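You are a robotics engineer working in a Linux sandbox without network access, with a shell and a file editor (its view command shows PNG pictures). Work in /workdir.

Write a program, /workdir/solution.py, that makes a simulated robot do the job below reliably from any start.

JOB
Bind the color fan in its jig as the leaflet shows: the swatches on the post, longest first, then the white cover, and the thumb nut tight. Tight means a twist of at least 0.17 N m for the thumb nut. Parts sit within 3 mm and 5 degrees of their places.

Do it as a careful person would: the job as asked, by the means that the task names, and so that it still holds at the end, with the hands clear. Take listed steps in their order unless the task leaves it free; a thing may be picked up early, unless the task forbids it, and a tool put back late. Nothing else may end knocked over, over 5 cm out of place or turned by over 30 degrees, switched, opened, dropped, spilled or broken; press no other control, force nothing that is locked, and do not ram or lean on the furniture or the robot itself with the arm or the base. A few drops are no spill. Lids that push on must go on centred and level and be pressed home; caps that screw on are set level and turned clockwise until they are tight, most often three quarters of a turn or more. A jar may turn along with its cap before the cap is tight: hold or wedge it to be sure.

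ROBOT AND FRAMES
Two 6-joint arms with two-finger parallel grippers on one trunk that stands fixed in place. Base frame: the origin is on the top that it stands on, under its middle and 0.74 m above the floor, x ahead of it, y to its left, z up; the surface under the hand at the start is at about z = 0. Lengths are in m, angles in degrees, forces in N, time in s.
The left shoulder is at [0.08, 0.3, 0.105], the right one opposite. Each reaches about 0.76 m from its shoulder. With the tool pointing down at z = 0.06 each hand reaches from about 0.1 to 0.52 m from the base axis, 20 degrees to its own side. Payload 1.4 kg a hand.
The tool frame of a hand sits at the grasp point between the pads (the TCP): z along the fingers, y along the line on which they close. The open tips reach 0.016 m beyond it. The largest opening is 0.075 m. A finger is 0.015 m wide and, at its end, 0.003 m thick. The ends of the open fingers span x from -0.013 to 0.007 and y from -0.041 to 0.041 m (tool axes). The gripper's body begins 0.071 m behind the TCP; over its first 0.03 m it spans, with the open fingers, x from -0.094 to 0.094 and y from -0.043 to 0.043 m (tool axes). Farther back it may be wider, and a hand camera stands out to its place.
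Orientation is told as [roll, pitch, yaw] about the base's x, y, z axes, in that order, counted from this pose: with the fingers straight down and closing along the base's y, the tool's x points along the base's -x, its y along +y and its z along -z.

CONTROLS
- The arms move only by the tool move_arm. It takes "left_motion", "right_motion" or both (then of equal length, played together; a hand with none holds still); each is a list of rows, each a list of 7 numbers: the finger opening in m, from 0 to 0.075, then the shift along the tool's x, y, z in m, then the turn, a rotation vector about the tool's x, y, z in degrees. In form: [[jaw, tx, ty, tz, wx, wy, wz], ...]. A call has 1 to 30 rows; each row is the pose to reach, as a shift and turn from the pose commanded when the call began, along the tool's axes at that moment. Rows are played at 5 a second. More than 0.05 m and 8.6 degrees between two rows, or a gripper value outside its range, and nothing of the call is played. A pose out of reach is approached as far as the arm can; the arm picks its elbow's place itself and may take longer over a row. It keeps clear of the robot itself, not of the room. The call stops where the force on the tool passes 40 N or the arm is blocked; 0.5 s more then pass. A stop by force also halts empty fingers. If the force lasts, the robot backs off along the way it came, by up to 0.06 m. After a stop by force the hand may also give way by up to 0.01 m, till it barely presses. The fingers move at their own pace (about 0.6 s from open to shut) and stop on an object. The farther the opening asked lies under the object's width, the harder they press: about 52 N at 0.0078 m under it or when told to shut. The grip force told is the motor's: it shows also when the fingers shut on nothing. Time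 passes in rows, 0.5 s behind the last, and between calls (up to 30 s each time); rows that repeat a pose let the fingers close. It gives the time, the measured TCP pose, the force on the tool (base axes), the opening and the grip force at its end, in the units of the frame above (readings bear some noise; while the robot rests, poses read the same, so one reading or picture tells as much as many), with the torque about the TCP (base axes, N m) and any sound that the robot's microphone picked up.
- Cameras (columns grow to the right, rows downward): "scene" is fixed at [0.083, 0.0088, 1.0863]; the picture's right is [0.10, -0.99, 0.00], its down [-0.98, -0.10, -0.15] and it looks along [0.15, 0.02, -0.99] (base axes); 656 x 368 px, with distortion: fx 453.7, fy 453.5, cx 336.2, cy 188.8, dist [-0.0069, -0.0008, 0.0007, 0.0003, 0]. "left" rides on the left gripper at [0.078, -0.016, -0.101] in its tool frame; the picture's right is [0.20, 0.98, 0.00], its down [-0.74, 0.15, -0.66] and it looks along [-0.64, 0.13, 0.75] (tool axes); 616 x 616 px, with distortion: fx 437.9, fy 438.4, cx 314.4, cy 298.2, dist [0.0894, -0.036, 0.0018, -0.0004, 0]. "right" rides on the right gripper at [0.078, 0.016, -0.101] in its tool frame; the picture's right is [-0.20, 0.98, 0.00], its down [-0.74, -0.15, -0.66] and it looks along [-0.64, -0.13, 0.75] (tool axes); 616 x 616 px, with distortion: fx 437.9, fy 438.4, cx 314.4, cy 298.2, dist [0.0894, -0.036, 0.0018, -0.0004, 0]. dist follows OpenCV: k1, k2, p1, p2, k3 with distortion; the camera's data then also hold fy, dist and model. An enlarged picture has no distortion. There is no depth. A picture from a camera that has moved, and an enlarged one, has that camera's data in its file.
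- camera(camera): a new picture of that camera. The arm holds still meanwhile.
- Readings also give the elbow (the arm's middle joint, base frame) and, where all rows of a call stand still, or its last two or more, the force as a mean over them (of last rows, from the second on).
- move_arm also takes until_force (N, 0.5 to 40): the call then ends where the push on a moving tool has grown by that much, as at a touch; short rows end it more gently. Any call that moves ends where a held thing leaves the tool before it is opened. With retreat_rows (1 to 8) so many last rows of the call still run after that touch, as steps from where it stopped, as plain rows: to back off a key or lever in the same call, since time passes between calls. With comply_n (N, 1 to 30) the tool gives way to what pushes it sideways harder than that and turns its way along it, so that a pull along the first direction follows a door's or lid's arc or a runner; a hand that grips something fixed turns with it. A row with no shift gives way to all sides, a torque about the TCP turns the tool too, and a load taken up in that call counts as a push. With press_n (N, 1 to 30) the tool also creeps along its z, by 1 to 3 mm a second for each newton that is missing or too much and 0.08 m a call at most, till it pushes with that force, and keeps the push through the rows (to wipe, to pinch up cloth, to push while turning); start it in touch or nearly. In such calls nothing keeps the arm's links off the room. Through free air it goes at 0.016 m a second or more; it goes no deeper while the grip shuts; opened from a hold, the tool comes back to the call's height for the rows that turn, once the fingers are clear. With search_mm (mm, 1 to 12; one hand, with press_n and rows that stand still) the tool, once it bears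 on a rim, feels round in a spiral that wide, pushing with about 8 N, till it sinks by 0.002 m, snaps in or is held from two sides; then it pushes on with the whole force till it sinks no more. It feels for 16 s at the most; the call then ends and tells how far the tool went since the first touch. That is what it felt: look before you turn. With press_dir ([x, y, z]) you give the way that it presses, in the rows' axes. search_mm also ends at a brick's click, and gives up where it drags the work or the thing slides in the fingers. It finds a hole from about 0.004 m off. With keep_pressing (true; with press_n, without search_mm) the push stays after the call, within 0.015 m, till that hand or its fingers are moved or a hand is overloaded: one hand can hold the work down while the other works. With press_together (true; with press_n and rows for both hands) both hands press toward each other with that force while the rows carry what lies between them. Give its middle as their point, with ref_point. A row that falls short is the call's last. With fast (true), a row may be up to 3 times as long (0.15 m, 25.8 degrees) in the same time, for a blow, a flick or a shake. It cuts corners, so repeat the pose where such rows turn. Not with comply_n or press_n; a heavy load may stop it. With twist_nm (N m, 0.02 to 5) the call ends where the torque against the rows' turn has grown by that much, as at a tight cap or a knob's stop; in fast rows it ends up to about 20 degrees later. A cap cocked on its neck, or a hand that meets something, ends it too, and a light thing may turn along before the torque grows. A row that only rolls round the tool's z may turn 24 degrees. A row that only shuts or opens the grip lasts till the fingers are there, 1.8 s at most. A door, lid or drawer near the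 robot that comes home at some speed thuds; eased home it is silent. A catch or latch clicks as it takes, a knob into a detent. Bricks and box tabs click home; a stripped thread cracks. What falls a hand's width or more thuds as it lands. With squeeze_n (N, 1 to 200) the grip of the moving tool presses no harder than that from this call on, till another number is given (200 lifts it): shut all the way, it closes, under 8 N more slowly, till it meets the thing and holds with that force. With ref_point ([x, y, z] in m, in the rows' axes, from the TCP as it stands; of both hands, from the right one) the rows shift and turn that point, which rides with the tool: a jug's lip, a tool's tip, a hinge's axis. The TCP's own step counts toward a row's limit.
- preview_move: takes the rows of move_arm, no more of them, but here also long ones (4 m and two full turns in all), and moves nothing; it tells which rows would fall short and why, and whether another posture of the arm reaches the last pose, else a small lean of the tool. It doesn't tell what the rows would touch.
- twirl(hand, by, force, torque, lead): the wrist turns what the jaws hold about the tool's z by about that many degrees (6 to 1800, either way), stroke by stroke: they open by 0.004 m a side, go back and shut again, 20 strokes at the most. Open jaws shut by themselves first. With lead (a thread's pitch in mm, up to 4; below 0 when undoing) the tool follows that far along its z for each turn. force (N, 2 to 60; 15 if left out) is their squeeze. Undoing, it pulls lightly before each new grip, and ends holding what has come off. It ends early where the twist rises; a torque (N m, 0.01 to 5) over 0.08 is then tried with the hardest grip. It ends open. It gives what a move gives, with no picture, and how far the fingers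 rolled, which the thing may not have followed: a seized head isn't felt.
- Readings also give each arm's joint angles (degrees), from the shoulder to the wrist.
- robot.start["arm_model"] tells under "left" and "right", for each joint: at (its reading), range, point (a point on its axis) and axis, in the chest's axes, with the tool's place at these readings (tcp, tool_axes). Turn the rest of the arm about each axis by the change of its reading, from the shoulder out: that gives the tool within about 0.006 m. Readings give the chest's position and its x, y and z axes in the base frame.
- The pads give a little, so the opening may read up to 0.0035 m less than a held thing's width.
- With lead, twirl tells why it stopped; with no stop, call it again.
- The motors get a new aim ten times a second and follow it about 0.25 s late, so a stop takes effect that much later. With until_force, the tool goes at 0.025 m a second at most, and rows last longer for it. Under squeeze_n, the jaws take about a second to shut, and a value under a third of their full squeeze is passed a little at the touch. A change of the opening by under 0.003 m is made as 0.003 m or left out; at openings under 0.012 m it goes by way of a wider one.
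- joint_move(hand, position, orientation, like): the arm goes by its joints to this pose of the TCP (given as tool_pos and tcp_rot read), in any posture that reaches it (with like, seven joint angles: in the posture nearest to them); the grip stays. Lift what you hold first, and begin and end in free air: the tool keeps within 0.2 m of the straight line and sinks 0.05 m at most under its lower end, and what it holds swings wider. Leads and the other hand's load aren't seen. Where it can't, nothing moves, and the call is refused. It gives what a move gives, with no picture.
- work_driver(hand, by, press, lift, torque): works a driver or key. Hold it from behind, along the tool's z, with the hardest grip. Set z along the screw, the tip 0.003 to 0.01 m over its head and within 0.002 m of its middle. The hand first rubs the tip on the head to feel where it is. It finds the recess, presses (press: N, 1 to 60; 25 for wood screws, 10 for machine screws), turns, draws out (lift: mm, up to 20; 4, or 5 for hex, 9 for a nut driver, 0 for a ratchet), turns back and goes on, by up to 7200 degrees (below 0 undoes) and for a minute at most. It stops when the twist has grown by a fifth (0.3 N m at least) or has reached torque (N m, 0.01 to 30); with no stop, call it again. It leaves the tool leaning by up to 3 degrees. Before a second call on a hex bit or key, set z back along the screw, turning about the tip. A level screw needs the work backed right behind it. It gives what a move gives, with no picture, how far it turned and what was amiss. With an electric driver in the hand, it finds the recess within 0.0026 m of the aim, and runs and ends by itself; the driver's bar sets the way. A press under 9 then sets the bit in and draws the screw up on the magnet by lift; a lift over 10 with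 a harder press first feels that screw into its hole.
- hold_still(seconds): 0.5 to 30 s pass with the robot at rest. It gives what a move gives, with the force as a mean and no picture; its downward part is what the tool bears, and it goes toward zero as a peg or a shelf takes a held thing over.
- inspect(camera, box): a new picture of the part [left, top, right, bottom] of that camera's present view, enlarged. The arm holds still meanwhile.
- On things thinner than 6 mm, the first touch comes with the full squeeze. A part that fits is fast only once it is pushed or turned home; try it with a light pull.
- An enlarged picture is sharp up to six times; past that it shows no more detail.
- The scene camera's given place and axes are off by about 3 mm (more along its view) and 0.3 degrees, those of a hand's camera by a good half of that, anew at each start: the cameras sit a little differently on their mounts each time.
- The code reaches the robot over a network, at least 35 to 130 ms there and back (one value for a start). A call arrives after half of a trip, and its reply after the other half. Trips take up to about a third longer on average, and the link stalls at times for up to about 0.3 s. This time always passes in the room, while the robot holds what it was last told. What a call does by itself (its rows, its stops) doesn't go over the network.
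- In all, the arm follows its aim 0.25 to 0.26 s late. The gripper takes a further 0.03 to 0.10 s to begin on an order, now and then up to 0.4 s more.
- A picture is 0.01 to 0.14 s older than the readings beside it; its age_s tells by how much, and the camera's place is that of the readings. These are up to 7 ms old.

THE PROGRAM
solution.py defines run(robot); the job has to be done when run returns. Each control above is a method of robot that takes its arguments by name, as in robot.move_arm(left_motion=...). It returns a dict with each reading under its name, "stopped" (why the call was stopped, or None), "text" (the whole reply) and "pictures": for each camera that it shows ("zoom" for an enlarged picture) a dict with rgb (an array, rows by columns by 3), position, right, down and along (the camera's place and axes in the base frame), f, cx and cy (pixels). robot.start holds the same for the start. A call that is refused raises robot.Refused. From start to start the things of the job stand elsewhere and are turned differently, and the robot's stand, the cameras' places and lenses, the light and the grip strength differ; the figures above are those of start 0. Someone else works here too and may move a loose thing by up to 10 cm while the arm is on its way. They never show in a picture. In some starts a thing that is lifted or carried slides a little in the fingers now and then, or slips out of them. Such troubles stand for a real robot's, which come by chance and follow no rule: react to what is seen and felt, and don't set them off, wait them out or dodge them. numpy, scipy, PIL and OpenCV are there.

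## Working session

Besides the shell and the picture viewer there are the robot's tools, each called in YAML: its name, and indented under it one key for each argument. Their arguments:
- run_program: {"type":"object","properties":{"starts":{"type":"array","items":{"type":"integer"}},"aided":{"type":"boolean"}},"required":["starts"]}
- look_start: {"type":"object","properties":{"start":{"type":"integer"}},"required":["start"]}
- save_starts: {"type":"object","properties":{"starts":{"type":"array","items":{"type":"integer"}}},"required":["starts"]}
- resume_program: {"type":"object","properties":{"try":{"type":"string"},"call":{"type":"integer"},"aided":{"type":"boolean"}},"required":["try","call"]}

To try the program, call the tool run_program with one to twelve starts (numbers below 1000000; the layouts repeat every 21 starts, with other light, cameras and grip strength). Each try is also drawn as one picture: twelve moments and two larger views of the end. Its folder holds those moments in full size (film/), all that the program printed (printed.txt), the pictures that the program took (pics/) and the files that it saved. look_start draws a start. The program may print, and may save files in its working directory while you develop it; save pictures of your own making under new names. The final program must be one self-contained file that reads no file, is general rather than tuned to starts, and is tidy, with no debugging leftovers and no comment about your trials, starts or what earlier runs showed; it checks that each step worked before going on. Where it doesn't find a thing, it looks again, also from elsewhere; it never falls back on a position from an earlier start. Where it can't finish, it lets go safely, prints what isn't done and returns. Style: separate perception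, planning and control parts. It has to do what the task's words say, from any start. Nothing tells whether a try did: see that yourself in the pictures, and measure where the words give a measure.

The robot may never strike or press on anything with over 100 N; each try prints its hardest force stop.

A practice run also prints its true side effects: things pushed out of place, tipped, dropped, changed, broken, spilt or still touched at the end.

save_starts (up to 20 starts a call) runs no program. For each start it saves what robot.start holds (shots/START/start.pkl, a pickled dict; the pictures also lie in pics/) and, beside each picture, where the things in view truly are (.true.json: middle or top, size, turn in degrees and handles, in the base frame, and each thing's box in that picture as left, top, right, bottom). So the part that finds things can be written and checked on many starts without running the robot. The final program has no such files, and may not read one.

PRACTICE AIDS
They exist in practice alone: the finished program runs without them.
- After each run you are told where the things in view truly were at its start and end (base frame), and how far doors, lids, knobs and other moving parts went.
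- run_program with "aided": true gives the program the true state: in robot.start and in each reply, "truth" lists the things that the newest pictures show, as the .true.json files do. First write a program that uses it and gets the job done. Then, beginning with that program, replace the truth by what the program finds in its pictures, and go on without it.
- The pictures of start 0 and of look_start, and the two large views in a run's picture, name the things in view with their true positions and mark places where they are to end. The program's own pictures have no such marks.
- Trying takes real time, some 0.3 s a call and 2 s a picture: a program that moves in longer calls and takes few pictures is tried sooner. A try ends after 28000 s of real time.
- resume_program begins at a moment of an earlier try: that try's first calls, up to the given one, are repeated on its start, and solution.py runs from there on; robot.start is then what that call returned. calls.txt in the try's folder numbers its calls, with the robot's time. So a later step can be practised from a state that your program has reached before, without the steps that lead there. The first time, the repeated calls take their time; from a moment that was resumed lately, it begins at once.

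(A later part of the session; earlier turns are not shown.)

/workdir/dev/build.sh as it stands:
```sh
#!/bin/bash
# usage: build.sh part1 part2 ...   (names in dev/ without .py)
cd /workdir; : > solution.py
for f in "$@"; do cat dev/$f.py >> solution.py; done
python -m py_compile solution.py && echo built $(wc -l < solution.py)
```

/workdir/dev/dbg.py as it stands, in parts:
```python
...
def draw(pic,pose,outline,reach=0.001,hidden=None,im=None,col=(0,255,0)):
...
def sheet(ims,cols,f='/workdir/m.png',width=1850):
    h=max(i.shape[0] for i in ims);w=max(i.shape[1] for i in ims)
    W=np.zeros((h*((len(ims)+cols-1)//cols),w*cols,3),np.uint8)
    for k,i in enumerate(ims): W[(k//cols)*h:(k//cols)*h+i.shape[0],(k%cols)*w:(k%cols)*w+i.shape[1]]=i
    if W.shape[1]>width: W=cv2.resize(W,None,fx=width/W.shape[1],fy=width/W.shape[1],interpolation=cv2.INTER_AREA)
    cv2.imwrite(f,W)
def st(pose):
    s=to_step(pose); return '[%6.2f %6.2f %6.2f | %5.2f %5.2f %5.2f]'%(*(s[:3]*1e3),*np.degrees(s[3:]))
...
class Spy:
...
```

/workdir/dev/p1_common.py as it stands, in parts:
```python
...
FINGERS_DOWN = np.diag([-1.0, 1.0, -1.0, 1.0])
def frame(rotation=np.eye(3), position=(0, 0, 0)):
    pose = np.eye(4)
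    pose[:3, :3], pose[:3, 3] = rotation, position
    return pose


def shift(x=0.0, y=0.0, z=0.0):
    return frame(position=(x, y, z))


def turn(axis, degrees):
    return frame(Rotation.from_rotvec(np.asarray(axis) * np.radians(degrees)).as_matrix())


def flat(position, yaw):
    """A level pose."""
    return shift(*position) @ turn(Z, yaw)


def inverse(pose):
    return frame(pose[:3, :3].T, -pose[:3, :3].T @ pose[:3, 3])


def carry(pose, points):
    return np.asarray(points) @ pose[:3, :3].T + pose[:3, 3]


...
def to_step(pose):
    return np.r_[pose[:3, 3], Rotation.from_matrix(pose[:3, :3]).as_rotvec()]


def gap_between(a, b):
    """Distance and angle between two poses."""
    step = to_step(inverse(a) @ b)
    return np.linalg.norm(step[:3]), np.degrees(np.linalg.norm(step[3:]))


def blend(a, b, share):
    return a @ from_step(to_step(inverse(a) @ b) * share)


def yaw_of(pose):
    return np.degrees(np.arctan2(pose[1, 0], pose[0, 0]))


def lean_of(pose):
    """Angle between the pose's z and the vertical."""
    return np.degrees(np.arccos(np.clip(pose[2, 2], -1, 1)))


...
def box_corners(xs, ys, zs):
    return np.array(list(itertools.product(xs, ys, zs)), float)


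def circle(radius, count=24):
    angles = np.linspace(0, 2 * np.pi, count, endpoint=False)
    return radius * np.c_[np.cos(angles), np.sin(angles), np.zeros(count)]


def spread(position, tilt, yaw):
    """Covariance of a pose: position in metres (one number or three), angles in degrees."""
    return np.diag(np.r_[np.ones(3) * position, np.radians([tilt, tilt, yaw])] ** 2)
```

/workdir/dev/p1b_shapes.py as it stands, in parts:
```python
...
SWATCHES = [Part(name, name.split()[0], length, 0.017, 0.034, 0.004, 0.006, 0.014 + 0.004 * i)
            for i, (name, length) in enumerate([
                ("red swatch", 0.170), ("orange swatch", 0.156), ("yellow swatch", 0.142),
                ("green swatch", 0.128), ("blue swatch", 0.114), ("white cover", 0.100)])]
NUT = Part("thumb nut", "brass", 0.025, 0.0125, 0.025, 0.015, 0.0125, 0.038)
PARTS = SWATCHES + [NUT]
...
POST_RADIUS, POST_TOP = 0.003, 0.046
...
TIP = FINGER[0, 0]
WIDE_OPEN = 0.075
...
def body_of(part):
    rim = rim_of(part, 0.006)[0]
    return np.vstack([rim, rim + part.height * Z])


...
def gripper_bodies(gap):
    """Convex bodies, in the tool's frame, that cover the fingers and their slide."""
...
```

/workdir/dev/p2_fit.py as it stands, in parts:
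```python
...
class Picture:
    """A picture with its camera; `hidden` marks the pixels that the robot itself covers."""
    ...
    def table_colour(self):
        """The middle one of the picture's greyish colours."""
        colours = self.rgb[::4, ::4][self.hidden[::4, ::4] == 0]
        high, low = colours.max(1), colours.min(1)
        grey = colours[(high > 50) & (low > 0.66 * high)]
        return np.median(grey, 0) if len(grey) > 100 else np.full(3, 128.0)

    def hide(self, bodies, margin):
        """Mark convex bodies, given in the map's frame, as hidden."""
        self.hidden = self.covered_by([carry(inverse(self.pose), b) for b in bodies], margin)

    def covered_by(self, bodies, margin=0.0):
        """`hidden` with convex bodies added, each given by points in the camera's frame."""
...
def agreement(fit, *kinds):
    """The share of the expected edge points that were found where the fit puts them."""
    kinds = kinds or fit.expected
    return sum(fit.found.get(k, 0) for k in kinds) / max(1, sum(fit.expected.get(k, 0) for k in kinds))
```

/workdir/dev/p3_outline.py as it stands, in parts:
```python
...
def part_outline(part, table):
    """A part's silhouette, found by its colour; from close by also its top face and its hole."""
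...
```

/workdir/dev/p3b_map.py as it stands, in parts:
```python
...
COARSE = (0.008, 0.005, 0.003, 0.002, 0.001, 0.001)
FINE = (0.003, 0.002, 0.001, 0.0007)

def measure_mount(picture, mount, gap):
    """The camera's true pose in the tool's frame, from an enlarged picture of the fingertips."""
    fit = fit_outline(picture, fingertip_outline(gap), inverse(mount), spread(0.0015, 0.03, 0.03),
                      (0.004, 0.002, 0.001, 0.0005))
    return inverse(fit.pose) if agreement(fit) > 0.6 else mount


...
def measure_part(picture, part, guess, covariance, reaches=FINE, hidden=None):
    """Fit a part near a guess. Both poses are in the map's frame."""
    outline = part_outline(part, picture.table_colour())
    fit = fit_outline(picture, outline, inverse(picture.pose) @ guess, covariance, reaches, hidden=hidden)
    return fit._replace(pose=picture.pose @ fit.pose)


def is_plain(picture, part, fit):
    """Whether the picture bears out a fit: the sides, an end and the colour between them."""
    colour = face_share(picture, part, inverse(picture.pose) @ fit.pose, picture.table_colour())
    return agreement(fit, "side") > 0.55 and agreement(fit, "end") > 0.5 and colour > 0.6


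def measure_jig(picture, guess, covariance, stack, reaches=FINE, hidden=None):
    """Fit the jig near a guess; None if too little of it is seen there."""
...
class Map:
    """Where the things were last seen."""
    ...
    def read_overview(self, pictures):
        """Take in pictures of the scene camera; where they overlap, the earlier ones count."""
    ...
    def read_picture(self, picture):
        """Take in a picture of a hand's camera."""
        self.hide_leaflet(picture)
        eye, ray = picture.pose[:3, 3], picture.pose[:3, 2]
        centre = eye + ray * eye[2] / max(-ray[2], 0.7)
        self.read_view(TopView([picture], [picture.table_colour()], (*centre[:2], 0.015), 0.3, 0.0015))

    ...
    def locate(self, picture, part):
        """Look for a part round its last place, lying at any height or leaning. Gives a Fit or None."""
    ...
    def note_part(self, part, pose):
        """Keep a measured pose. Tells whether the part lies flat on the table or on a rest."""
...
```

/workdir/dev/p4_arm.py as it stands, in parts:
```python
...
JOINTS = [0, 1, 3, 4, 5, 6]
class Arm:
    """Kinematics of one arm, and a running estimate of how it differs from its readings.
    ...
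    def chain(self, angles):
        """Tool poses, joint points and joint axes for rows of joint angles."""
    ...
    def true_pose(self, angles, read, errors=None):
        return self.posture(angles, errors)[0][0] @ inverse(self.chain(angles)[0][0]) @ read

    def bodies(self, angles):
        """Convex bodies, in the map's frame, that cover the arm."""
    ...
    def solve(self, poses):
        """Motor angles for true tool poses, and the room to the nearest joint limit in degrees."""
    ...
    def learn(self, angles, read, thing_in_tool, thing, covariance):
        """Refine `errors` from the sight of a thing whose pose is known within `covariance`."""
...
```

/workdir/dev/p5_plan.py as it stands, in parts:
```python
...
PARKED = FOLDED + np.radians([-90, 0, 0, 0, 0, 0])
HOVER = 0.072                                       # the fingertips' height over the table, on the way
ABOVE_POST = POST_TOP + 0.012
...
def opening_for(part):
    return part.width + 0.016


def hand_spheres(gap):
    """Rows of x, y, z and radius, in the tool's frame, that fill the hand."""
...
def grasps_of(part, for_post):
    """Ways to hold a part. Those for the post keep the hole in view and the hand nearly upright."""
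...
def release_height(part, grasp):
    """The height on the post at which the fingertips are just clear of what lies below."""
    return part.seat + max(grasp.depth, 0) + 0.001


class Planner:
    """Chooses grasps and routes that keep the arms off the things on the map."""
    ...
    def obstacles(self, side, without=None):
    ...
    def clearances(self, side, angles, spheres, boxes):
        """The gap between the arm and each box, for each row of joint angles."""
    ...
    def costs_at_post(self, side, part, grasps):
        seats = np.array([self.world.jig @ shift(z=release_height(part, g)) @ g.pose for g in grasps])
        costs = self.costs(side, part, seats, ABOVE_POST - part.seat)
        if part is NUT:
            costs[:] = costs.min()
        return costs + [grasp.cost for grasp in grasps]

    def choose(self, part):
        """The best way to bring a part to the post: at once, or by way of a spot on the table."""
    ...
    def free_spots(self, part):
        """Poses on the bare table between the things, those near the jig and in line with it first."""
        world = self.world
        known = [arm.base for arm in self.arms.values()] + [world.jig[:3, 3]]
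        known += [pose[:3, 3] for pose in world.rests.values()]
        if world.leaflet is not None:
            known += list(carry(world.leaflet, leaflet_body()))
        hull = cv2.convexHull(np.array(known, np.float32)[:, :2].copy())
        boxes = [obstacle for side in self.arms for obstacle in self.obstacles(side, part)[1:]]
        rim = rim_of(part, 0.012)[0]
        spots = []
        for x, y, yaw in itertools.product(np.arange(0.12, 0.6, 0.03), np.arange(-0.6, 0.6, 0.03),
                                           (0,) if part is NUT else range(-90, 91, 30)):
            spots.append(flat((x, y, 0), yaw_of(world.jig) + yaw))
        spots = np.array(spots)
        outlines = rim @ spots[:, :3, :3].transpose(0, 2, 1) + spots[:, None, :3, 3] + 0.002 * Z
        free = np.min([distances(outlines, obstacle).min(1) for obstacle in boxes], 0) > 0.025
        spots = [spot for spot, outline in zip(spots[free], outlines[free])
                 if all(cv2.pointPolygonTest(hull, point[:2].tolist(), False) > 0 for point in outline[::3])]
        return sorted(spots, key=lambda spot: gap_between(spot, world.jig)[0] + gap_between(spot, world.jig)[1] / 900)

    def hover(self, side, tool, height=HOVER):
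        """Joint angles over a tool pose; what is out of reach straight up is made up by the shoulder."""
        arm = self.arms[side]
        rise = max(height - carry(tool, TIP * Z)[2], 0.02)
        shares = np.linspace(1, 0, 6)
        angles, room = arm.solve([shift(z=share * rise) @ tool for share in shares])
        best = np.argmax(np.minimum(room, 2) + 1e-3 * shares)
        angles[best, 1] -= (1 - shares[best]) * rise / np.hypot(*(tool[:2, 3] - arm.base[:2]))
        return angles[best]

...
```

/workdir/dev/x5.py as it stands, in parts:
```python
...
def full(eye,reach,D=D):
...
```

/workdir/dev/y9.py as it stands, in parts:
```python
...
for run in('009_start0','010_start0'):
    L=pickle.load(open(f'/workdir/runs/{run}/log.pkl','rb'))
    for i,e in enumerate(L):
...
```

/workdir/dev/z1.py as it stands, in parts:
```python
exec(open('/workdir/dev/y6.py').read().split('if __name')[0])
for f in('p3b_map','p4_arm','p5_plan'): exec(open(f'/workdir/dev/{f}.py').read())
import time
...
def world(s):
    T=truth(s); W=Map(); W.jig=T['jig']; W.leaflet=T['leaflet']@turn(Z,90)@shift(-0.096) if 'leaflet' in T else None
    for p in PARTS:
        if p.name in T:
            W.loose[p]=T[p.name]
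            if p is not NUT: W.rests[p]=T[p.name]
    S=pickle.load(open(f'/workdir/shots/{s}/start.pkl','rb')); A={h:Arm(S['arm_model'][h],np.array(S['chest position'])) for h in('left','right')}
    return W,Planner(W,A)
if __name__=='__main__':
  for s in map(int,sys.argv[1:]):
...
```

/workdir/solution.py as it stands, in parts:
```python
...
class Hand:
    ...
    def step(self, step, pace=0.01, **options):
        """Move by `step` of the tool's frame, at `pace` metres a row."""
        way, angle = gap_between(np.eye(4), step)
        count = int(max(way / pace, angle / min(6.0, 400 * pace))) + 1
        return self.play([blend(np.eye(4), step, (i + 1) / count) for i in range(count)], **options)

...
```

```bash
cd /workdir; python - <<'E'
s=open('dev/p5_plan.py').read()
s=s.replace('''        spots = []
        for x, y, yaw in itertools.product(np.arange(0.12, 0.6, 0.03), np.arange(-0.6, 0.6, 0.03),
                                           (0,) if part is NUT else range(-90, 91, 30)):
            spots.append(flat((x, y, 0), yaw_of(world.jig) + yaw))
        spots = np.array(spots)
''','''        yaws = yaw_of(world.loose[part] if part is NUT else world.jig) + np.arange(-90, 91, 30)
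        spots = np.array([flat((x, y, 0), yaw) for x in np.arange(0.14, 0.6, 0.03)
                          for y in np.arange(-0.6, 0.6, 0.03) for yaw in yaws])
''')
open('dev/p5_plan.py','w').write(s)
E
cat > dev/p6_hand.py <<'E'
# --------------------------------------------------------------------------------------
# Control: one hand
# --------------------------------------------------------------------------------------

class Trouble(Exception):
    """A step did not work out."""


class Hand:
    """Moves one hand in the frame of the map and takes its pictures."""

    def __init__(self, robot, side, readings):
        self.robot, self.side, self.readings = robot, side, readings
        self.arm = Arm(robot.start["arm_model"][side], np.array(robot.start["chest position"]))
        self.mount = inverse(self.read) @ Picture(robot.start["pictures"][side]).pose
        self.aim = self.read    # the pose last commanded
        self.jaw = WIDE_OPEN
        self.part = None        # the part between the fingers
        self.held = None        # its pose in the tool's frame
        self.calibrated = False

    def reading(self, name):
        return self.readings[f"{self.side}_{name}"]

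    @property
    def read(self):
        """The tool's pose as the motors tell it."""
        rotation = Rotation.from_euler("xyz", self.reading("tcp_rot"), degrees=True)
        return frame(rotation.as_matrix(), self.reading("tool_pos")) @ FINGERS_DOWN

    @property
    def angles(self):
        return np.radians(np.array(self.reading("joint angles"))[JOINTS])

    @property
    def pose(self):
        """The best estimate of the tool's true pose."""
        return self.arm.true_pose(self.angles, self.read)

    @property
    def gap(self):
        return self.reading("finger_gap")

    def holds(self, part):
        return self.jaw == 0 and abs(self.gap - part.width) < 0.005

    def spheres(self):
        """Spheres that fill the hand and what it holds."""
        if self.part is None:
            return hand_spheres(self.jaw)
        points = carry(self.held, body_of(self.part))
        return np.vstack([hand_spheres(self.gap), np.c_[points, np.full(len(points), 0.002)]])

    def note(self, reply):
        self.readings.update({name: value for name, value in reply.items() if name != "pictures"})
        return reply

    def play(self, poses, **options):
        """Command one pose of the motors' tool after the other."""
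        for first in range(0, len(poses), 30):
            chunk = poses[first:first + 30]
            steps = [to_step(inverse(self.aim) @ pose) for pose in chunk]
            rows = [[self.jaw, *step[:3].tolist(), *np.degrees(step[3:]).tolist()] for step in steps]
            reply = self.note(self.robot.move_arm(**{f"{self.side}_motion": rows}, **options))
            self.aim = self.read if reply["stopped"] else chunk[-1]
            if reply["stopped"]:
                raise Trouble(reply["stopped"])

    def line_to(self, aim, pace):
        way, angle = gap_between(self.aim, aim)
        count = int(max(way / pace, angle / min(6.0, 400 * pace))) + 1
        return [blend(self.aim, aim, (i + 1) / count) for i in range(count)]

    def step_to(self, goal):
        """The step of the motors' tool that takes the true tool to `goal`."""
        angles, room = self.arm.solve([self.pose, goal])
        if room.min() < -60:
            return inverse(self.pose) @ goal
        here, there = self.arm.chain(angles)[0]
        return inverse(here) @ there

    def glide(self, goal, pace=0.008):
        """Go straight to a true pose, taking off any push that the hand still gives."""
        self.play(self.line_to(self.read @ self.step_to(goal), pace))

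    def nudge(self, goal, pace=0.003):
        """Go a little further to a true pose, keeping the lead that the joints' friction needs."""
        self.play(self.line_to(self.aim @ self.step_to(goal), pace))

    def wriggle(self, goal, radius, turns):
        """Go to a true pose in small level circles, which lets a hole find its way over an edge."""
        start, end = self.aim, self.read @ self.step_to(goal)
        count = 8 * turns
        sizes = radius * np.minimum(1, np.minimum(np.arange(1, count + 1), np.arange(count)[::-1]) / 4)
        offsets = np.tile(circle(1.0, 8), (turns, 1)) * sizes[:, None]
        self.play([shift(*offset) @ blend(start, end, min(1.0, 1.5 * (i + 1) / count))
                   for i, offset in enumerate(offsets)])

    def swing(self, route, pace=0.03):
        """Move through rows of joint angles."""
        path = []
        for start, end in zip([self.angles, *route], route):
            poses = self.arm.chain(np.linspace(start, end, 9))[0]
            way, angle = np.max([gap_between(a, b) for a, b in zip(poses, poses[1:])], 0) * 8
            count = int(max(way / pace, angle / 6.5)) + 1
            path += list(self.arm.chain(np.linspace(start, end, count + 1)[1:])[0])
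        self.aim = self.read
        offset = inverse(self.arm.chain(self.angles)[0][0]) @ self.read
        self.play([pose @ offset for pose in path])
        self.aim = self.read
        if np.abs(self.angles - route[-1]).max() > np.radians(6):
            raise Trouble(f"the {self.side} arm did not get where it was sent")

    def set_jaw(self, opening):
        self.jaw = float(opening)
        if opening:
            self.part = None
        self.play([self.aim] * 3)

    def calibrate_mount(self):
        """Find from the sight of the fingertips where the camera truly sits."""
        reply = self.robot.inspect(camera=self.side, box=[150, 110, 480, 440])
        self.mount = measure_mount(Picture(reply["pictures"]["zoom"]), self.mount, self.gap)

    def look(self, region=None):
        """A picture, or an enlarged region of one, placed in the map and with the hand marked as hidden."""
        if region is None:
            picture = Picture(self.robot.camera(camera=self.side)["pictures"][self.side])
        else:
            picture = Picture(self.robot.inspect(camera=self.side, box=region)["pictures"]["zoom"])
        picture.pose = self.pose @ self.mount
        picture.hidden = picture.covered_by([carry(inverse(self.mount), body)
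                                             for body in gripper_bodies(self.gap)], 0.0015)
        return picture


E
cat > dev/p7_job.py <<'E'
# --------------------------------------------------------------------------------------
# Control: the job
# --------------------------------------------------------------------------------------

ATTEMPTS = 10
TIGHT = 0.25    # N m; the job asks for 0.17


def part_way(seen, wanted, gain):
    """A pose at the wanted height that makes good only a share of the other differences."""
    pose = blend(seen, wanted, gain)
    pose[2, 3] = wanted[2, 3]
    return pose


class Job:
    def __init__(self, robot):
        self.robot = robot
        readings = {name: value for name, value in robot.start.items() if name != "pictures"}
        self.hands = {side: Hand(robot, side, readings) for side in ("left", "right")}
        self.world = Map()
        self.planner = Planner(self.world, {side: hand.arm for side, hand in self.hands.items()})

    # Getting about

    def travel(self, hand, goal):
        route = self.planner.route(hand.side, hand.angles, goal, hand.spheres(), hand.part)
        if route is None:
            raise Trouble(f"there is no clear way for the {hand.side} arm")
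        hand.swing(route)

    def park(self, hand):
        if np.abs(hand.angles - PARKED).max() > 0.1:
            self.travel(hand, PARKED)

    def take_turn(self, side):
        """Give one hand the table."""
        for other in self.hands.values():
            if other.side != side:
                self.park(other)
        return self.hands[side]

    def rise(self, hand):
        """Straight up as far as the arm can, then on to the height of the ways."""
        hand.glide(shift(z=0.015) @ hand.pose, 0.004)
        hand.swing([self.planner.hover(hand.side, hand.pose)], 0.01)

    # Finding things

    def scene_pictures(self):
        """The scene camera's view of the table in enlarged pieces, then as a whole."""
        whole = Picture(self.robot.camera(camera="scene")["pictures"]["scene"])
        pictures = [Picture(self.robot.inspect(camera="scene", box=region)["pictures"]["zoom"])
                    for region in tiles_of(whole)] + [whole]
        for picture in pictures:
            picture.hide([body for hand in self.hands.values() for body in hand.arm.bodies(hand.angles)], 0.008)
        return pictures

    def survey(self, earlier=()):
        for hand in self.hands.values():
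            self.park(hand)
        self.world.read_overview(self.scene_pictures() + list(earlier))

    def search(self, found):
        """Look from above, then with each hand's camera, until `found()`."""
        self.survey()
        for side, posture in itertools.product(self.hands, SEARCH_POSTURES):
            if found():
                break
            hand = self.take_turn(side)
            route = self.planner.route(side, hand.angles, posture, hand.spheres())
            if route and self.planner.is_roomy(side, posture, hand.spheres()):
                hand.swing(route)
                self.world.read_picture(hand.look())
        return found()

    def calibrate(self, hand):
        """Learn from a look at the jig how the arm differs from its readings."""
        hand.calibrate_mount()
        self.travel(hand, self.planner.jig_view(hand.side))
        fit = measure_jig(hand.look(), self.world.jig, spread(0.02, 5, 5), self.world.stack,
                          (0.018, 0.012, *COARSE))
        if fit is None:
            raise Trouble("the jig is not where it was seen")
        hand.learn(fit, self.world.jig)
        hand.calibrated = True

    # Picking up and putting down

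    def sight(self, hand, part, grasp):
        """Go over a part and find it. Gives its pose as this hand sees it, or None if it has moved."""
        expected = self.world.loose[part]
        if abs(hand.jaw - opening_for(part)) > 0.001:
            hand.set_jaw(opening_for(part))
        self.travel(hand, self.planner.hover(hand.side, expected @ grasp.pose))
        picture = hand.look()
        fit = self.world.locate(picture, part)
        self.world.read_picture(picture)
        if fit is None:
            if self.world.loose[part] is expected:
                del self.world.loose[part]
            return None
        if part is NUT:
            fit = fit._replace(pose=fit.pose @ turn(Z, yaw_of(inverse(fit.pose) @ expected)))
        if self.world.note_part(part, fit.pose):
            hand.learn(fit, self.world.loose[part], spread((0.02, 0.02, 0.0005), 0.3, 20))
        way, angle = gap_between(expected, self.world.loose[part])
        return self.world.loose[part] if way < 0.015 and angle < 6 else None

    def follow(self, hand, part, pose):
        """Measure again a part that the hand is coming down on."""
        picture = hand.look()
        fit = measure_part(picture, part, pose, spread(0.003, 1, 1.5), (0.005, *FINE))
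        if not is_plain(picture, part, fit):
            raise Trouble(f"the {part.name} is not where it was a moment ago")
        return fit.pose

    def pick(self, hand, part, pose, grasp):
        hand.glide(pose @ shift(z=0.024) @ grasp.pose)
        for height in (0.012, 0.006, 0.0, 0.0, 0.0):
            pose = self.follow(hand, part, pose)
            goal = pose @ shift(z=height) @ grasp.pose
            miss = np.abs((inverse(pose) @ (hand.pose - goal))[:3, 3])
            if not height and (miss < (0.002, 0.002, 0.0008)).all():
                break
            hand.nudge(part_way(hand.pose, goal, 0.8))
        if grasp.depth == 0:
            hand.nudge(shift(z=-0.0015) @ hand.pose)
        held = inverse(hand.pose) @ pose
        hand.set_jaw(0)
        if not hand.holds(part):
            raise Trouble(f"the fingers missed the {part.name}")
        hand.part, hand.held = part, shift(y=-held[1, 3]) @ held
        self.rise(hand)
        self.check_hold(hand, hand.look())

    def check_hold(self, hand, picture):
        """Measure how the part lies in the fingers; it may have slid."""
        for doubt, reaches in ((spread(0.002, 2, 1.5), FINE), (spread(0.008, 8, 4), COARSE)):
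            fit = measure_part(picture, hand.part, hand.pose @ hand.held, doubt, reaches)
            if hand.holds(hand.part) and is_plain(picture, hand.part, fit):
                hand.held = inverse(hand.pose) @ fit.pose
                return fit.pose
        raise Trouble(f"the {hand.part.name} is not seen in the fingers")

    def set_down(self, hand, spot):
        part = hand.part
        self.travel(hand, self.planner.hover(hand.side, spot @ inverse(hand.held)))
        self.check_hold(hand, hand.look())
        goal = spot @ inverse(hand.held)
        hand.glide(shift(z=0.015) @ goal)
        hand.glide(shift(z=-0.003) @ goal, 0.002)
        hand.glide(shift(z=0.001) @ hand.pose)
        self.world.loose[part] = spot
        hand.set_jaw(opening_for(part))
        self.rise(hand)

    # Work at the post

    def view_post(self, hand, jig):
        """The jig's pose as the hand sees it, and the held part's pose in the jig's frame."""
        picture = hand.look()
        pose = self.check_hold(hand, picture)
        hidden = picture.covered_by([carry(inverse(picture.pose) @ pose, body_of(hand.part))], 0.001)
        for doubt, reaches in ((spread(0.002, 1, 1), FINE), (spread(0.006, 2, 2), COARSE)):
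            fit = measure_jig(picture, jig, doubt, self.world.stack, reaches, hidden)
            if fit is not None:
                return fit.pose, inverse(fit.pose) @ pose
        raise Trouble("the jig is not seen under the hand")

    def thread_on(self, hand, grasp):
        """Lower the held part over the post, as far as the fingers can go."""
        part, jig = hand.part, self.world.jig
        heading = turn(Z, self.planner.nut_heading(hand.side, hand.held) if part is NUT else 0)

        def tool_for(pose):
            return jig @ pose @ inverse(hand.held)

        def on_axis(height):
            return shift(z=height) @ heading

        self.travel(hand, self.planner.hover(hand.side, tool_for(on_axis(POST_TOP))))
        for attempt in range(6):
            for height, gain in ((0.012, 1.0), (0.008, 0.8), (0.005, 0.7), (0.003, 0.7), (0.0015, 0.6)):
                jig, seen = self.view_post(hand, jig)
                hand.nudge(tool_for(part_way(seen, on_axis(POST_TOP + height), gain)))
            jig, seen = self.view_post(hand, jig)
            hand.nudge(tool_for(part_way(seen, on_axis(POST_TOP - 0.006), 0.6)), 0.0015)
            jig, seen = self.view_post(hand, jig)
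            if seen[2, 3] > POST_TOP - 0.002:
                hand.wriggle(tool_for(on_axis(POST_TOP - 0.005)), 0.002, 3)
                jig, seen = self.view_post(hand, jig)
            if seen[2, 3] < POST_TOP - 0.002:
                break
            hand.glide(tool_for(shift(z=0.014) @ seen))
        else:
            raise Trouble(f"the {part.name} does not go over the post")
        if part is NUT:
            return jig
        lowest = release_height(part, grasp)
        for radius in (0.0008, 0.0015, 0.002, 0.002):
            hand.wriggle(tool_for(on_axis(max(lowest, seen[2, 3] - 0.014))), radius, 2)
            jig, seen = self.view_post(hand, jig)
            if seen[2, 3] < lowest + 0.0025:
                break
        hand.glide(hand.pose)
        return jig

    def check_seat(self, hand, part, jig):
        picture = hand.look()
        fit = measure_jig(picture, jig, spread(0.003, 1, 1), self.world.stack + [part], (0.005, *FINE))
        if fit is not None:
            seat = fit.pose @ shift(z=part.seat)
            fit = measure_part(picture, part, seat, spread(0.003, 2, 2), (0.005, *FINE))
            way, angle = gap_between(seat, fit.pose)
            if is_plain(picture, part, fit) and way < 0.0025 and angle < 4:
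                return
        raise Trouble(f"the {part.name} is not seen on its seat")

    def bind(self, hand, grasp):
        part = hand.part
        jig = self.thread_on(hand, grasp)
        self.world.loose[part] = hand.pose @ hand.held
        if part is NUT:
            self.tighten(hand, jig)
        hand.set_jaw(part.width + 0.012)
        hand.glide(shift(z=POST_TOP + 0.012 - carry(hand.pose, TIP * Z)[2]) @ hand.pose)
        self.check_seat(hand, part, jig)
        self.world.stack.append(part)
        del self.world.loose[part]
        self.rise(hand)

    def tighten(self, hand, jig):
        raise SystemExit

    # The order of things

    def try_part(self, part):
        """One go at bringing a part to its seat, or to a better place to take it from."""
        if part not in self.world.loose and not self.search(lambda: part in self.world.loose):
            raise Trouble(f"the {part.name} is not found")
        plan = self.planner.choose(part)
        if plan is None:
            del self.world.loose[part]
            raise Trouble(f"the {part.name} lies where no hand can take it")
        hand = self.take_turn(plan.side)
        if not hand.calibrated:
            self.calibrate(hand)
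        pose = self.sight(hand, part, plan.grasp)
        if pose is None:
            return
        self.pick(hand, part, pose, plan.grasp)
        if plan.spot is None:
            self.bind(hand, plan.grasp)
        else:
            self.set_down(hand, plan.spot)

    def work(self):
        self.survey(self.scene_pictures())
        if self.world.jig is None and not self.search(lambda: self.world.jig is not None):
            raise Trouble("the jig is not found")
        for part in PARTS:
            for _ in range(ATTEMPTS):
                self.try_part(part)
                if part in self.world.stack:
                    break


def run(robot):
    Job(robot).work()
E
python - <<'E'
import re
s=open('/workdir/dev/p6_hand.py').read()
s=s.replace('''    def look(self, region=None):''','''    def learn(self, fit, pose, doubt=0):
        """Refine the arm's model from a fit of a thing whose true pose is known within `doubt`."""
        self.arm.learn(self.angles, self.read, inverse(self.pose) @ fit.pose, pose, fit.covariance + doubt)

    def look(self, region=None):''')
open('/workdir/dev/p6_hand.py','w').write(s)
s=open('/workdir/dev/p5_plan.py').read()
s=s.replace('''HOVER = 0.072 ''','''SEARCH_POSTURES = [np.radians([bearing, -12, 95, wrist, 90, roll]) for bearing in (-45, 0, 45)
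                   for wrist, roll in ((85, -90), (85, 0), (85, 90), (55, 0))]
HOVER = 0.072 ''')
s=s.replace('''    def hover(self, side''','''    def jig_view(self, side):
        """Joint angles from which a hand's camera has the post and an end of the jig in view."""
        grasps = grasps_of(SWATCHES[-1], True)
        grasp = grasps[self.costs_at_post(side, SWATCHES[-1], grasps).argmin()]
        return self.hover(side, self.world.jig @ shift(z=POST_TOP) @ grasp.pose, HOVER + 0.02)

    def nut_heading(self, side, held):
        """The turn of the held nut over the post that leaves the wrist most room to either side."""
        headings = np.arange(0, 360, 10)
        angles, room = self.arms[side].solve([self.world.jig @ flat(POST_TOP * Z, heading) @ inverse(held)
                                              for heading in headings])
        return headings[np.where(room > 2.5, np.abs(angles[:, 5]), np.inf).argmin()]

    def is_roomy(self, side, angles, spheres):
        return self.clearances(side, angles, spheres, self.obstacles(side)).min() > 0.03

    def hover(self, side''')
open('/workdir/dev/p5_plan.py','w').write(s)
s=open('/workdir/dev/p3b_map.py').read()
s=s.replace('''def measure_mount(''','''def tiles_of(picture):
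    """Regions of the scene camera's picture that, enlarged, show the arms' reach at 0.8 px a millimetre."""
    size = np.array(picture.rgb.shape[1::-1])
    points = carry(inverse(picture.pose), box_corners((0.02, 0.75), (-0.75, 0.55), (0,)))
    pixels = np.clip(picture.pixels(points), 0, size)
    low, high = pixels.min(0), pixels.max(0)
    tile = size / np.clip(800 * points[:, 2].mean() / picture.focal[0], 1, 6)
    starts = [np.linspace(a, b - width, int(np.ceil((b - a) / width - 0.1))) if b - a > width else [max(0, b - width)]
              for a, b, width in zip(low, high, tile)]
    return [[int(u), int(v), int(u + tile[0]), int(v + tile[1])] for u, v in itertools.product(*starts)]


def measure_mount(''')
open('/workdir/dev/p3b_map.py','w').write(s)
E
cat > dev/trace.py <<'E'


# ---- debugging hooks
import time,traceback
PICS=[]
def _wrap(cls,name,show):
    f=getattr(cls,name) if cls else globals()[name]
    def g(*a,**k):
        try: r=f(*a,**k)
        except Trouble as e: print('   !',name,e); raise
        t=show(r,*a,**k)
        if t is not None: print(t)
        return r
    if cls: setattr(cls,name,g)
    else: globals()[name]=g
def _fs(f): return '%.2f '%agreement(f)+' '.join('%s %d/%d'%(k[:2],f.found[k],f.expected[k]) for k in f.found)
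def _pl(p): return '(%.0f %.0f %.1f y%.1f l%.1f)'%(*p[:3,3]*1e3,yaw_of(p),lean_of(p))
def _gd(g): R=g.pose; return 'x%.0f h%.0f p%.0f r%.0f d%.1f'%(carry(R,TIP*Z)[0]*1e3,np.degrees(np.arctan2(R[0,1],R[1,1])),-np.degrees(np.arcsin(R[2,0])),np.degrees(np.arcsin(R[2,1])),g.depth*1e3)
def _look(p,h,region=None):
    p.n=len(PICS); p.call=h.robot.n
    PICS.append(dict(call=h.robot.n,side=h.side,pose=p.pose,focal=p.focal,centre=p.centre,dist=p.dist,mount=h.mount,gap=h.gap,part=h.part and h.part.name,held=h.held,region=region,fits=[],read=h.read,aim=h.aim,stack=len(JOB[0].world.stack)))
    cv2.imwrite('p%d.png'%p.n,p.rgb[...,::-1].astype(np.uint8),[cv2.IMWRITE_PNG_COMPRESSION,1])
def _fit(kind):
    def show(f,p,*a,**k):
        if hasattr(p,'n') and f is not None: PICS[p.n]['fits'].append((a[0].name if kind=='part' else 'jig',f.pose))
        p.last=getattr(p,'last',{}); p.last[kind]=f; LAST[kind]=(getattr(p,'n',-1),f)
    return show
LAST={}; JOB=[]
def _lf(kind): n,f=LAST[kind]; return 'p%d '%n+(_fs(f) if f is not None else 'none')
_wrap(Hand,'look',_look); _wrap(None,'measure_part',_fit('part')); _wrap(None,'measure_jig',_fit('jig'))
_wrap(Planner,'choose',lambda r,s,part:'#%d PLAN %s %s'%(JOB[0].robot.n,part.name,r and '%s %s %s'%(r.side,_gd(r.grasp),'' if r.spot is None else _pl(r.spot))))
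_wrap(Map,'read_overview',lambda r,w,p:'overview %d pics jig %s leaflet %s '%(len(p),w.jig is not None and _pl(w.jig),w.leaflet is not None and _pl(w.leaflet))+' '.join(k.colour+_pl(v) for k,v in w.loose.items()))
_wrap(Map,'locate',lambda r,w,p,part:' locate p%d %s'%(p.n,r and _pl(r.pose)+' '+_fs(r)))
_wrap(Job,'calibrate',lambda r,j,h:' calibrated %s %s %s'%(h.side,_lf('jig'),st(inverse(j.world.jig)@LAST['jig'][1].pose)))
_wrap(Job,'follow',lambda r,j,h,part,pose:' follow %s tips %s %s'%(_pl(r),(carry(inverse(r)@h.pose,TIP*Z)*1e3).round(1),_lf('part')))
_wrap(Job,'view_post',lambda r,j,h,jig:' #%d post %s held %s jig %s lag %s | %s | %s'%(j.robot.n,st(r[1]),(h.held[:3,3]*1e3).round(1),((inverse(j.world.jig)@r[0])[:3,3]*1e3).round(1),((h.read-h.aim)[:3,3]*1e3).round(1),_lf('part'),_lf('jig')))
_wrap(Job,'pick',lambda r,j,h,part,pose,g:' picked gap %.1f %s %s'%(h.gap*1e3,st(g.pose@h.held),_lf('part')))
_wrap(Job,'check_seat',lambda r,j,h,part,jig:' SEATED %s %s %s t=%.0f'%(part.name,st(inverse(LAST['jig'][1].pose@shift(z=part.seat))@LAST['part'][1].pose),_lf('part'),h.readings['clock']))
_init=Job.__init__
def _init2(s,robot): _init(s,robot); JOB.append(s)
Job.__init__=_init2
_run=run
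def _state(j): return dict(world=dict(jig=j.world.jig,leaflet=j.world.leaflet,loose={k.name:v for k,v in j.world.loose.items()},rests={k.name:v for k,v in j.world.rests.items()},stack=[k.name for k in j.world.stack]),hands={k:dict(errors=h.arm.errors,doubt=h.arm.doubt,mount=h.mount,jaw=h.jaw,cal=h.calibrated,part=h.part and h.part.name,held=h.held) for k,h in j.hands.items()})
def _restore(j,s):
    N={p.name:p for p in PARTS}; w=s['world']; W=j.world; W.jig,W.leaflet=w['jig'],w['leaflet']; W.loose={N[k]:v for k,v in w['loose'].items()}; W.rests={N[k]:v for k,v in w['rests'].items()}; W.stack=[N[k] for k in w['stack']]
    for k,d in s['hands'].items(): h=j.hands[k]; h.arm.errors,h.arm.doubt,h.mount,h.jaw,h.calibrated,h.part,h.held=d['errors'],d['doubt'],d['mount'],d['jaw'],d['cal'],d['part'] and N[d['part']],d['held']
STATES={}
_try=Job.try_part
def _try2(j,part): STATES[j.robot.n]=_state(j); return _try(j,part)
Job.try_part=_try2
def run(robot):
    out=sys.stdout; sys.stdout=open('log.txt','w',buffering=1); t0=time.time()
    try: _run(Spy(robot))
    except BaseException: traceback.print_exc(file=sys.stdout)
    finally:
        pickle.dump(PICS,open('pics.pkl','wb')); pickle.dump(STATES,open('states.pkl','wb')); print('real time %.0f'%(time.time()-t0)); sys.stdout=out
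        print(''.join(l[:200] for l in open('log.txt').readlines()[-3:]))
E
cat > dev/b.sh <<'E'
#!/bin/bash
/workdir/dev/build.sh p1_common p1b_shapes p2_fit p3_outline p3b_map p4_arm p5_plan p6_hand p7_job "$@"
E
chmod +x dev/b.sh
cat > dev/zoomlog.py <<'E'
_vp=Job.view_post
def _vp2(j,h,jig):
    r=_vp(j,h,jig)
    if abs(r[1][2,3]-0.0475)<0.003: h.look([154,0,462,308]); h.look([205,150,410,355])
    return r
Job.view_post=_vp2
E
dev/b.sh dbg trace zoomlog; python dev/z1.py 5
```

```text
built 1686
 5 | r x 15 h  0 p 10 | r x 15 h  0 p 10 | r x 40 h-180 p 10 | r x 35 h -2 p 10 r 14 -> (0.35 -0.24 -45) r x 15 h  0 p -0 d0.0 | r x 35 h-180 p -0 | r x 20 h  0 p -0 | r x 0 h 110 p 45 d-4.0 -> (0.29 -0.06 -170) r x 0 h-110 p -0 d-4.0 6s
```

run_program:
  starts: [0]

```text
start 0: the program ran to its end; ended at 67 s after 65 calls; force stops 0; side effects: none; picture: runs/014_start0/film.png
truly, at the start (base frame, m): red swatch middle [0.441, -0.379, 0.014], turned -95.0 degrees; orange swatch middle [0.342, 0.127, 0.014], turned -81.0 degrees; yellow swatch middle [0.207, 0.106, 0.014], turned -81.0 degrees; green swatch middle [0.509, -0.385, 0.014], turned -95.0 degrees; blue swatch middle [0.274, 0.116, 0.014], turned -81.0 degrees; fan front cover middle [0.374, -0.373, 0.014], turned -95.0 degrees; thumb nut middle [0.456, -0.057, 0.008], turned 171.0 degrees; drying rest middle [0.441, -0.379, 0.006], turned -95.0 degrees; fan back cover middle [0.318, -0.1, 0.028], turned -90.0 degrees; drying rest middle [0.274, 0.116, 0.006], turned -81.0 degrees; fan leaflet middle [0.602, -0.032, 0.133], turned -93.0 degrees
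truly, at the end (base frame, m): red swatch middle [0.318, -0.093, 0.016], turned -90.0 degrees; orange swatch middle [0.342, 0.127, 0.014], turned -81.0 degrees; yellow swatch middle [0.207, 0.106, 0.014], turned -81.0 degrees; green swatch middle [0.509, -0.385, 0.014], turned -95.0 degrees; blue swatch middle [0.274, 0.116, 0.014], turned -81.0 degrees; fan front cover middle [0.374, -0.373, 0.014], turned -95.0 degrees; thumb nut middle [0.456, -0.057, 0.008], turned 171.0 degrees; fan back cover middle [0.318, -0.1, 0.028], turned -90.0 degrees; drying rest middle [0.274, 0.116, 0.006], turned -81.0 degrees; fan leaflet middle [0.602, -0.032, 0.133], turned -93.0 degrees; drying rest middle [0.441, -0.379, 0.006], turned -95.0 degrees
    raise Trouble(f"the {part.name} is not seen on its seat")
<run_path>.Trouble: the red swatch is not seen on its seat
real time 411
```

```bash
cd /workdir; cut -c1-250 $(ls -d runs/* | tail -1)/log.txt | head -80
```

```text
overview 10 pics jig (313 -31 0.0 y-90.0 l0.0) leaflet (504 -32 0.0 y-2.4 l0.0) red(445 -317 12.0 y-95.0 l0.0) orange(327 180 12.0 y-81.0 l0.0) yellow(194 152 12.0 y-81.0 l0.0) green(511 -344 12.0 y-95.0 l0.0) blue(263 149 12.0 y-81.0 l0.0) white(374
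#12 PLAN red swatch right x20 h-180 p-0 r0 d2.5 
 calibrated right p0 1.00 en 77/77 po 63/63 si 88/88 [ -4.01   5.57   0.67 | -2.03  0.89  0.37]
 locate p1 (441 -315 9.4 y-95.2 l1.9) 1.00 en 21/21 ho 24/24 si 93/93
 follow (442 -314 10.3 y-95.2 l0.9) tips [21.1 -0.3 23.4] p2 1.00 en 21/21 ho 24/24 si 99/99
 follow (442 -314 10.2 y-95.2 l1.2) tips [20.4 -0.7 10.5] p3 1.00 en 21/21 ho 24/24 si 100/100
 follow (442 -314 10.1 y-95.2 l1.3) tips [19.1  0.2  3.3] p4 1.00 en 21/21 ho 24/24 si 100/100
 follow (443 -314 10.8 y-95.2 l1.2) tips [19.7 -0.2 -4.3] p5 1.00 en 21/21 ho 24/24 si 101/101
 follow (442 -315 10.5 y-95.4 l1.2) tips [19.7 -0.8 -4.2] p6 1.00 en 21/21 ho 24/24 si 101/101
 picked gap 32.9 [  1.39   0.14  -0.28 |  0.37  0.33 -0.10] p7 0.96 en 18/18 ho 20/24 si 57/57
 #35 post [  2.23   0.36  79.22 |  1.04 -0.37 -0.17] held [-17.5   0.2  12.5] jig [-1.5 -1.2  1.2] lag [0. 0. 0.] | p8 0.93 en 17/18 ho 21/24 si 53/56 | p8 1.00 en 22/22 si 68/68
 #37 post [ -0.35   0.54  58.10 |  0.22 -0.17  0.01] held [-17.6   0.1  12.6] jig [-1.1 -0.2  1.3] lag [ 1.3 -0.2  0.3] | p9 0.94 en 18/18 ho 21/24 si 53/56 | p9 1.00 en 12/12 si 68/68
 #39 post [ -1.05   0.41  53.29 |  0.05 -0.06  0.00] held [-17.7   0.1  12.7] jig [-1.  -0.4  1.1] lag [ 1.5  0.7 -0.5] | p10 0.95 en 18/18 ho 22/24 si 53/56 | p10 1.00 en 9/9 si 67/67
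 #41 post [ -0.55  -0.43  49.26 | -0.38  0.19  0.21] held [-18.5  -0.2  13.7] jig [-1.   0.   1.6] lag [ 1.2 -0.  -0.7] | p11 0.97 en 18/18 ho 21/24 si 57/57 | p11 1.00 si 69/69
 #45 post [ -0.72  -0.32  49.13 | -0.34  0.18  0.20] held [-18.6  -0.2  13.8] jig [-1.   0.   1.5] lag [ 1.1  0.4 -0.5] | p14 0.97 en 18/18 ho 22/24 si 56/57 | p14 1.00 en 1/1 si 69/69
 #49 post [ -0.45  -0.85  46.86 | -0.23 -0.07  0.18] held [-18.8  -0.2  13.9] jig [-1.   0.2  1.5] lag [ 0.6  0.3 -1. ] | p17 0.96 en 18/18 ho 20/24 si 57/57 | p17 1.00 si 68/68
 #53 post [  0.54   0.19  42.80 |  0.27 -0.32 -0.15] held [-17.4   0.3  12.4] jig [-1.   0.   1.2] lag [ 1.3  1.1 -0.1] | p20 0.85 en 18/18 ho 14/24 si 51/56 | p20 1.00 si 67/67
 #55 post [  0.51   0.20  37.95 |  0.38 -0.26 -0.24] held [-17.1   0.4  12. ] jig [-1.   0.1  0.7] lag [ 0.2 -0.3  8.3] | p21 0.87 en 18/18 ho 16/24 si 51/56 | p21 1.00 si 66/66
 #57 post [  0.70   0.20  38.17 |  0.60  0.01 -0.32] held [-17.    0.4  11.8] jig [-1.   0.1  0.4] lag [ 0.1 -0.5 13.7] | p22 0.88 en 18/18 ho 16/24 si 51/55 | p22 1.00 si 66/66
 #59 post [  0.46   0.22  38.05 |  0.64 -0.07 -0.34] held [-17.1   0.4  11.9] jig [-1.   0.   0.5] lag [ 0.1 -0.8 13.9] | p23 0.88 en 18/18 ho 14/24 si 54/56 | p23 1.00 si 66/66
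 #61 post [  0.25   0.26  37.89 |  0.65  0.05 -0.39] held [-17.3   0.4  12.1] jig [-1.   0.1  0.4] lag [ 0.2 -0.5 13.9] | p24 0.88 en 18/18 ho 15/24 si 53/56 | p24 1.00 si 66/66
   ! check_seat the red swatch is not seen on its seat
Traceback (most recent call last):
  File "solution.py", line 1676, in run
    try: _run(Spy(robot))
         ~~~~^^^^^^^^^^^^
  File "solution.py", line 1584, in run
    Job(robot).work()
    ~~~~~~~~~~~~~~~^^
  File "solution.py", line 1578, in work
    self.try_part(part)
    ~~~~~~~~~~~~~^^^^^^
  File "solution.py", line 1672, in _try2
    def _try2(j,part): STATES[j.robot.n]=_state(j); return _try(j,part)
                                                           ~~~~^^^^^^^^
  File "solution.py", line 1568, in try_part
    self.bind(hand, plan.grasp)
    ~~~~~~~~~^^^^^^^^^^^^^^^^^^
  File "solution.py", line 1542, in bind
    self.check_seat(hand, part, jig)
    ~~~~~~~~~~~~~~~^^^^^^^^^^^^^^^^^
  File "solution.py", line 1632, in g
    try: r=f(*a,**k)
           ~^^^^^^^^
  File "solution.py", line 1532, in check_seat
    raise Trouble(f"the {part.name} is not seen on its seat")
<run_path>.Trouble: the red swatch is not seen on its seat
real time 411
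```

```bash
cd /workdir; cat > dev/v.py <<'E'
# usage: v.py run n n n ...  (draws logged fits); suffix r = raw
for f in('p1_common','p1b_shapes','p2_fit','p3_outline','p3b_map','dbg'): exec(open(f'/workdir/dev/{f}.py').read())
import glob
PN={p.name:p for p in PARTS}
def rundir(a): return sorted(glob.glob('/workdir/runs/'+a+'*'))[-1]
_C={}
def pics(run):
    if run not in _C: _C[run]=pickle.load(open(run+'/pics.pkl','rb'))
    return _C[run]
def load(run,n):
    e=pics(run)[n]; p=Picture.__new__(Picture); p.rgb=cv2.imread(f'{run}/p{n}.png')[...,::-1].astype(np.float32); p.pose=e['pose']; p.focal=e['focal']; p.centre=e['centre']; p.dist=e['dist']; p.hidden=np.zeros(p.rgb.shape[:2],np.uint8)
    p.hidden=p.covered_by([carry(inverse(e['mount']),b) for b in gripper_bodies(e['gap'])],0.0015); p.table=e.get('table'); return p,e
if __name__=='__main__':
    run=rundir(sys.argv[1]); ims=[]
    for a in sys.argv[2:]:
        n=int(a.strip('r')); p,e=load(run,n); im=p.rgb[...,::-1].astype(np.uint8).copy()
        if 'r' not in a:
            im=draw(p,np.eye(4),lambda e,r:[]); hid=p.hidden
            for name,pose in dict(e['fits']).items():
                rel=inverse(p.pose)@pose
                if name=='jig': im=draw(p,rel,jig_outline,im=im,col=(255,255,0),hidden=hid)
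                else:
                    im=draw(p,rel,part_outline(PN[name],p.table_colour()),im=im)
                    if e['part']: hid=p.covered_by([carry(rel,body_of(PN[name]))],0.001)
        cv2.putText(im,'p%d'%n,(5,20),0,0.7,(0,255,255),2); ims.append(im)
    sheet(ims,3 if len(ims)!=4 else 2)
E
python dev/v.py 014 0 8 17 18r 19r 25; ls -la --time-style=full-iso runs/014_start0/p{0,1,2,3,8,9,10,12,13}.png | awk '{print $7,$9}'; sed -n 50,65p runs/014_start0/calls.log | cut -c1-260
```

```text
12:10:04.466265460 runs/014_start0/p0.png
12:10:19.806266107 runs/014_start0/p1.png
12:12:32.310271696 runs/014_start0/p10.png
12:12:43.178272154 runs/014_start0/p12.png
12:12:45.686272260 runs/014_start0/p13.png
12:10:32.510266643 runs/014_start0/p2.png
12:10:40.898266996 runs/014_start0/p3.png
12:12:02.230270427 runs/014_start0/p8.png
12:12:21.850271254 runs/014_start0/p9.png
50 inspect {'camera': 'right', 'box': [154, 0, 462, 308]}
51 inspect {'camera': 'right', 'box': [205, 150, 410, 355]}
52 47.9 move_arm r 5x jaw 0 [0.3, -0.8, 6.9] [0.1, -0.0, 0.1]  -> [320.1, -47.7, 56.1] [2.9, -0.1, 90.3] F [-1.4, 0.0, -0.4] T [-0.01, 0.02, 0.01] q [47.8, 30.1, 82.2, 69.6, 87.8, -42.5] 32.9 51.9  
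53 camera {'camera': 'right'}
54 51.8 move_arm r 16x jaw 0 [-1.5, -1.9, 14.1] [-0.4, -0.2, -0.1]  -> [320.2, -47.5, 50.3] [2.8, -0.4, 90.2] F [-1.0, 0.1, 3.3] T [0.0, -0.02, 0.0] q [47.8, 30.1, 83.3, 68.2, 87.7, -42.5] 32.9 52.2  
55 camera {'camera': 'right'}
56 55.7 move_arm r 16x jaw 0 [-0.2, -0.5, 5.8] [-0.0, -0.2, -0.0]  -> [320.2, -47.5, 49.9] [2.6, -0.7, 90.2] F [-1.9, -2.4, 7.2] T [0.12, -0.12, 0.02] q [47.7, 29.7, 84.0, 67.5, 87.6, -42.5] 32.9 52.5  
57 camera {'camera': 'right'}
58 59.7 move_arm r 16x jaw 0 [-0.2, -0.1, 0.3] [-0.0, -0.0, -0.1]  -> [320.2, -47.5, 49.9] [2.6, -0.8, 90.2] F [-0.1, 0.3, 6.4] T [0.04, -0.05, -0.02] q [47.7, 29.8, 83.9, 67.5, 87.6, -42.5] 32.9 52.5  
59 camera {'camera': 'right'}
60 63.6 move_arm r 16x jaw 0 [0.2, 0.0, 0.0] [-0.0, -0.2, -0.0]  -> [320.3, -47.5, 49.8] [2.6, -1.0, 90.1] F [-2.3, -1.7, 7.7] T [0.13, -0.08, 0.03] q [47.6, 29.6, 84.1, 67.3, 87.4, -42.5] 32.9 52.0  
61 camera {'camera': 'right'}
62 64.8 move_arm r 2x jaw 0 [0.3, 0.6, -13.9] [0.6, -0.1, 0.4]  -> [320.3, -47.9, 50.5] [2.5, -1.0, 90.1] F [3.5, 4.0, 2.3] T [0.04, -0.01, 0.03] q [47.6, 29.5, 84.2, 67.3, 87.5, -42.5] 32.9 51.6  
63 66.1 move_arm r 3x jaw 46 [0.0, 0.0, 0.0] [0.0, 0.0, 0.0]  -> [320.8, -47.8, 49.4] [2.7, -0.6, 90.1] F [-1.8, -0.9, 0.3] T [0.01, -0.04, -0.03] q [47.6, 29.9, 83.8, 67.6, 87.6, -42.5] 45.9 0.1  
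64 67.3 move_arm r 3x jaw 46 [-0.1, 0.6, -23.9] [-0.1, 0.4, 0.0]  -> [321.7, -47.4, 69.8] [3.0, -0.3, 90.1] F [-1.6, -1.6, 0.0] T [0.01, 0.02, 0.0] q [47.5, 30.0, 79.2, 72.7, 87.6, -42.6] 45.9 0.0  
65 camera {'camera': 'right'}
```

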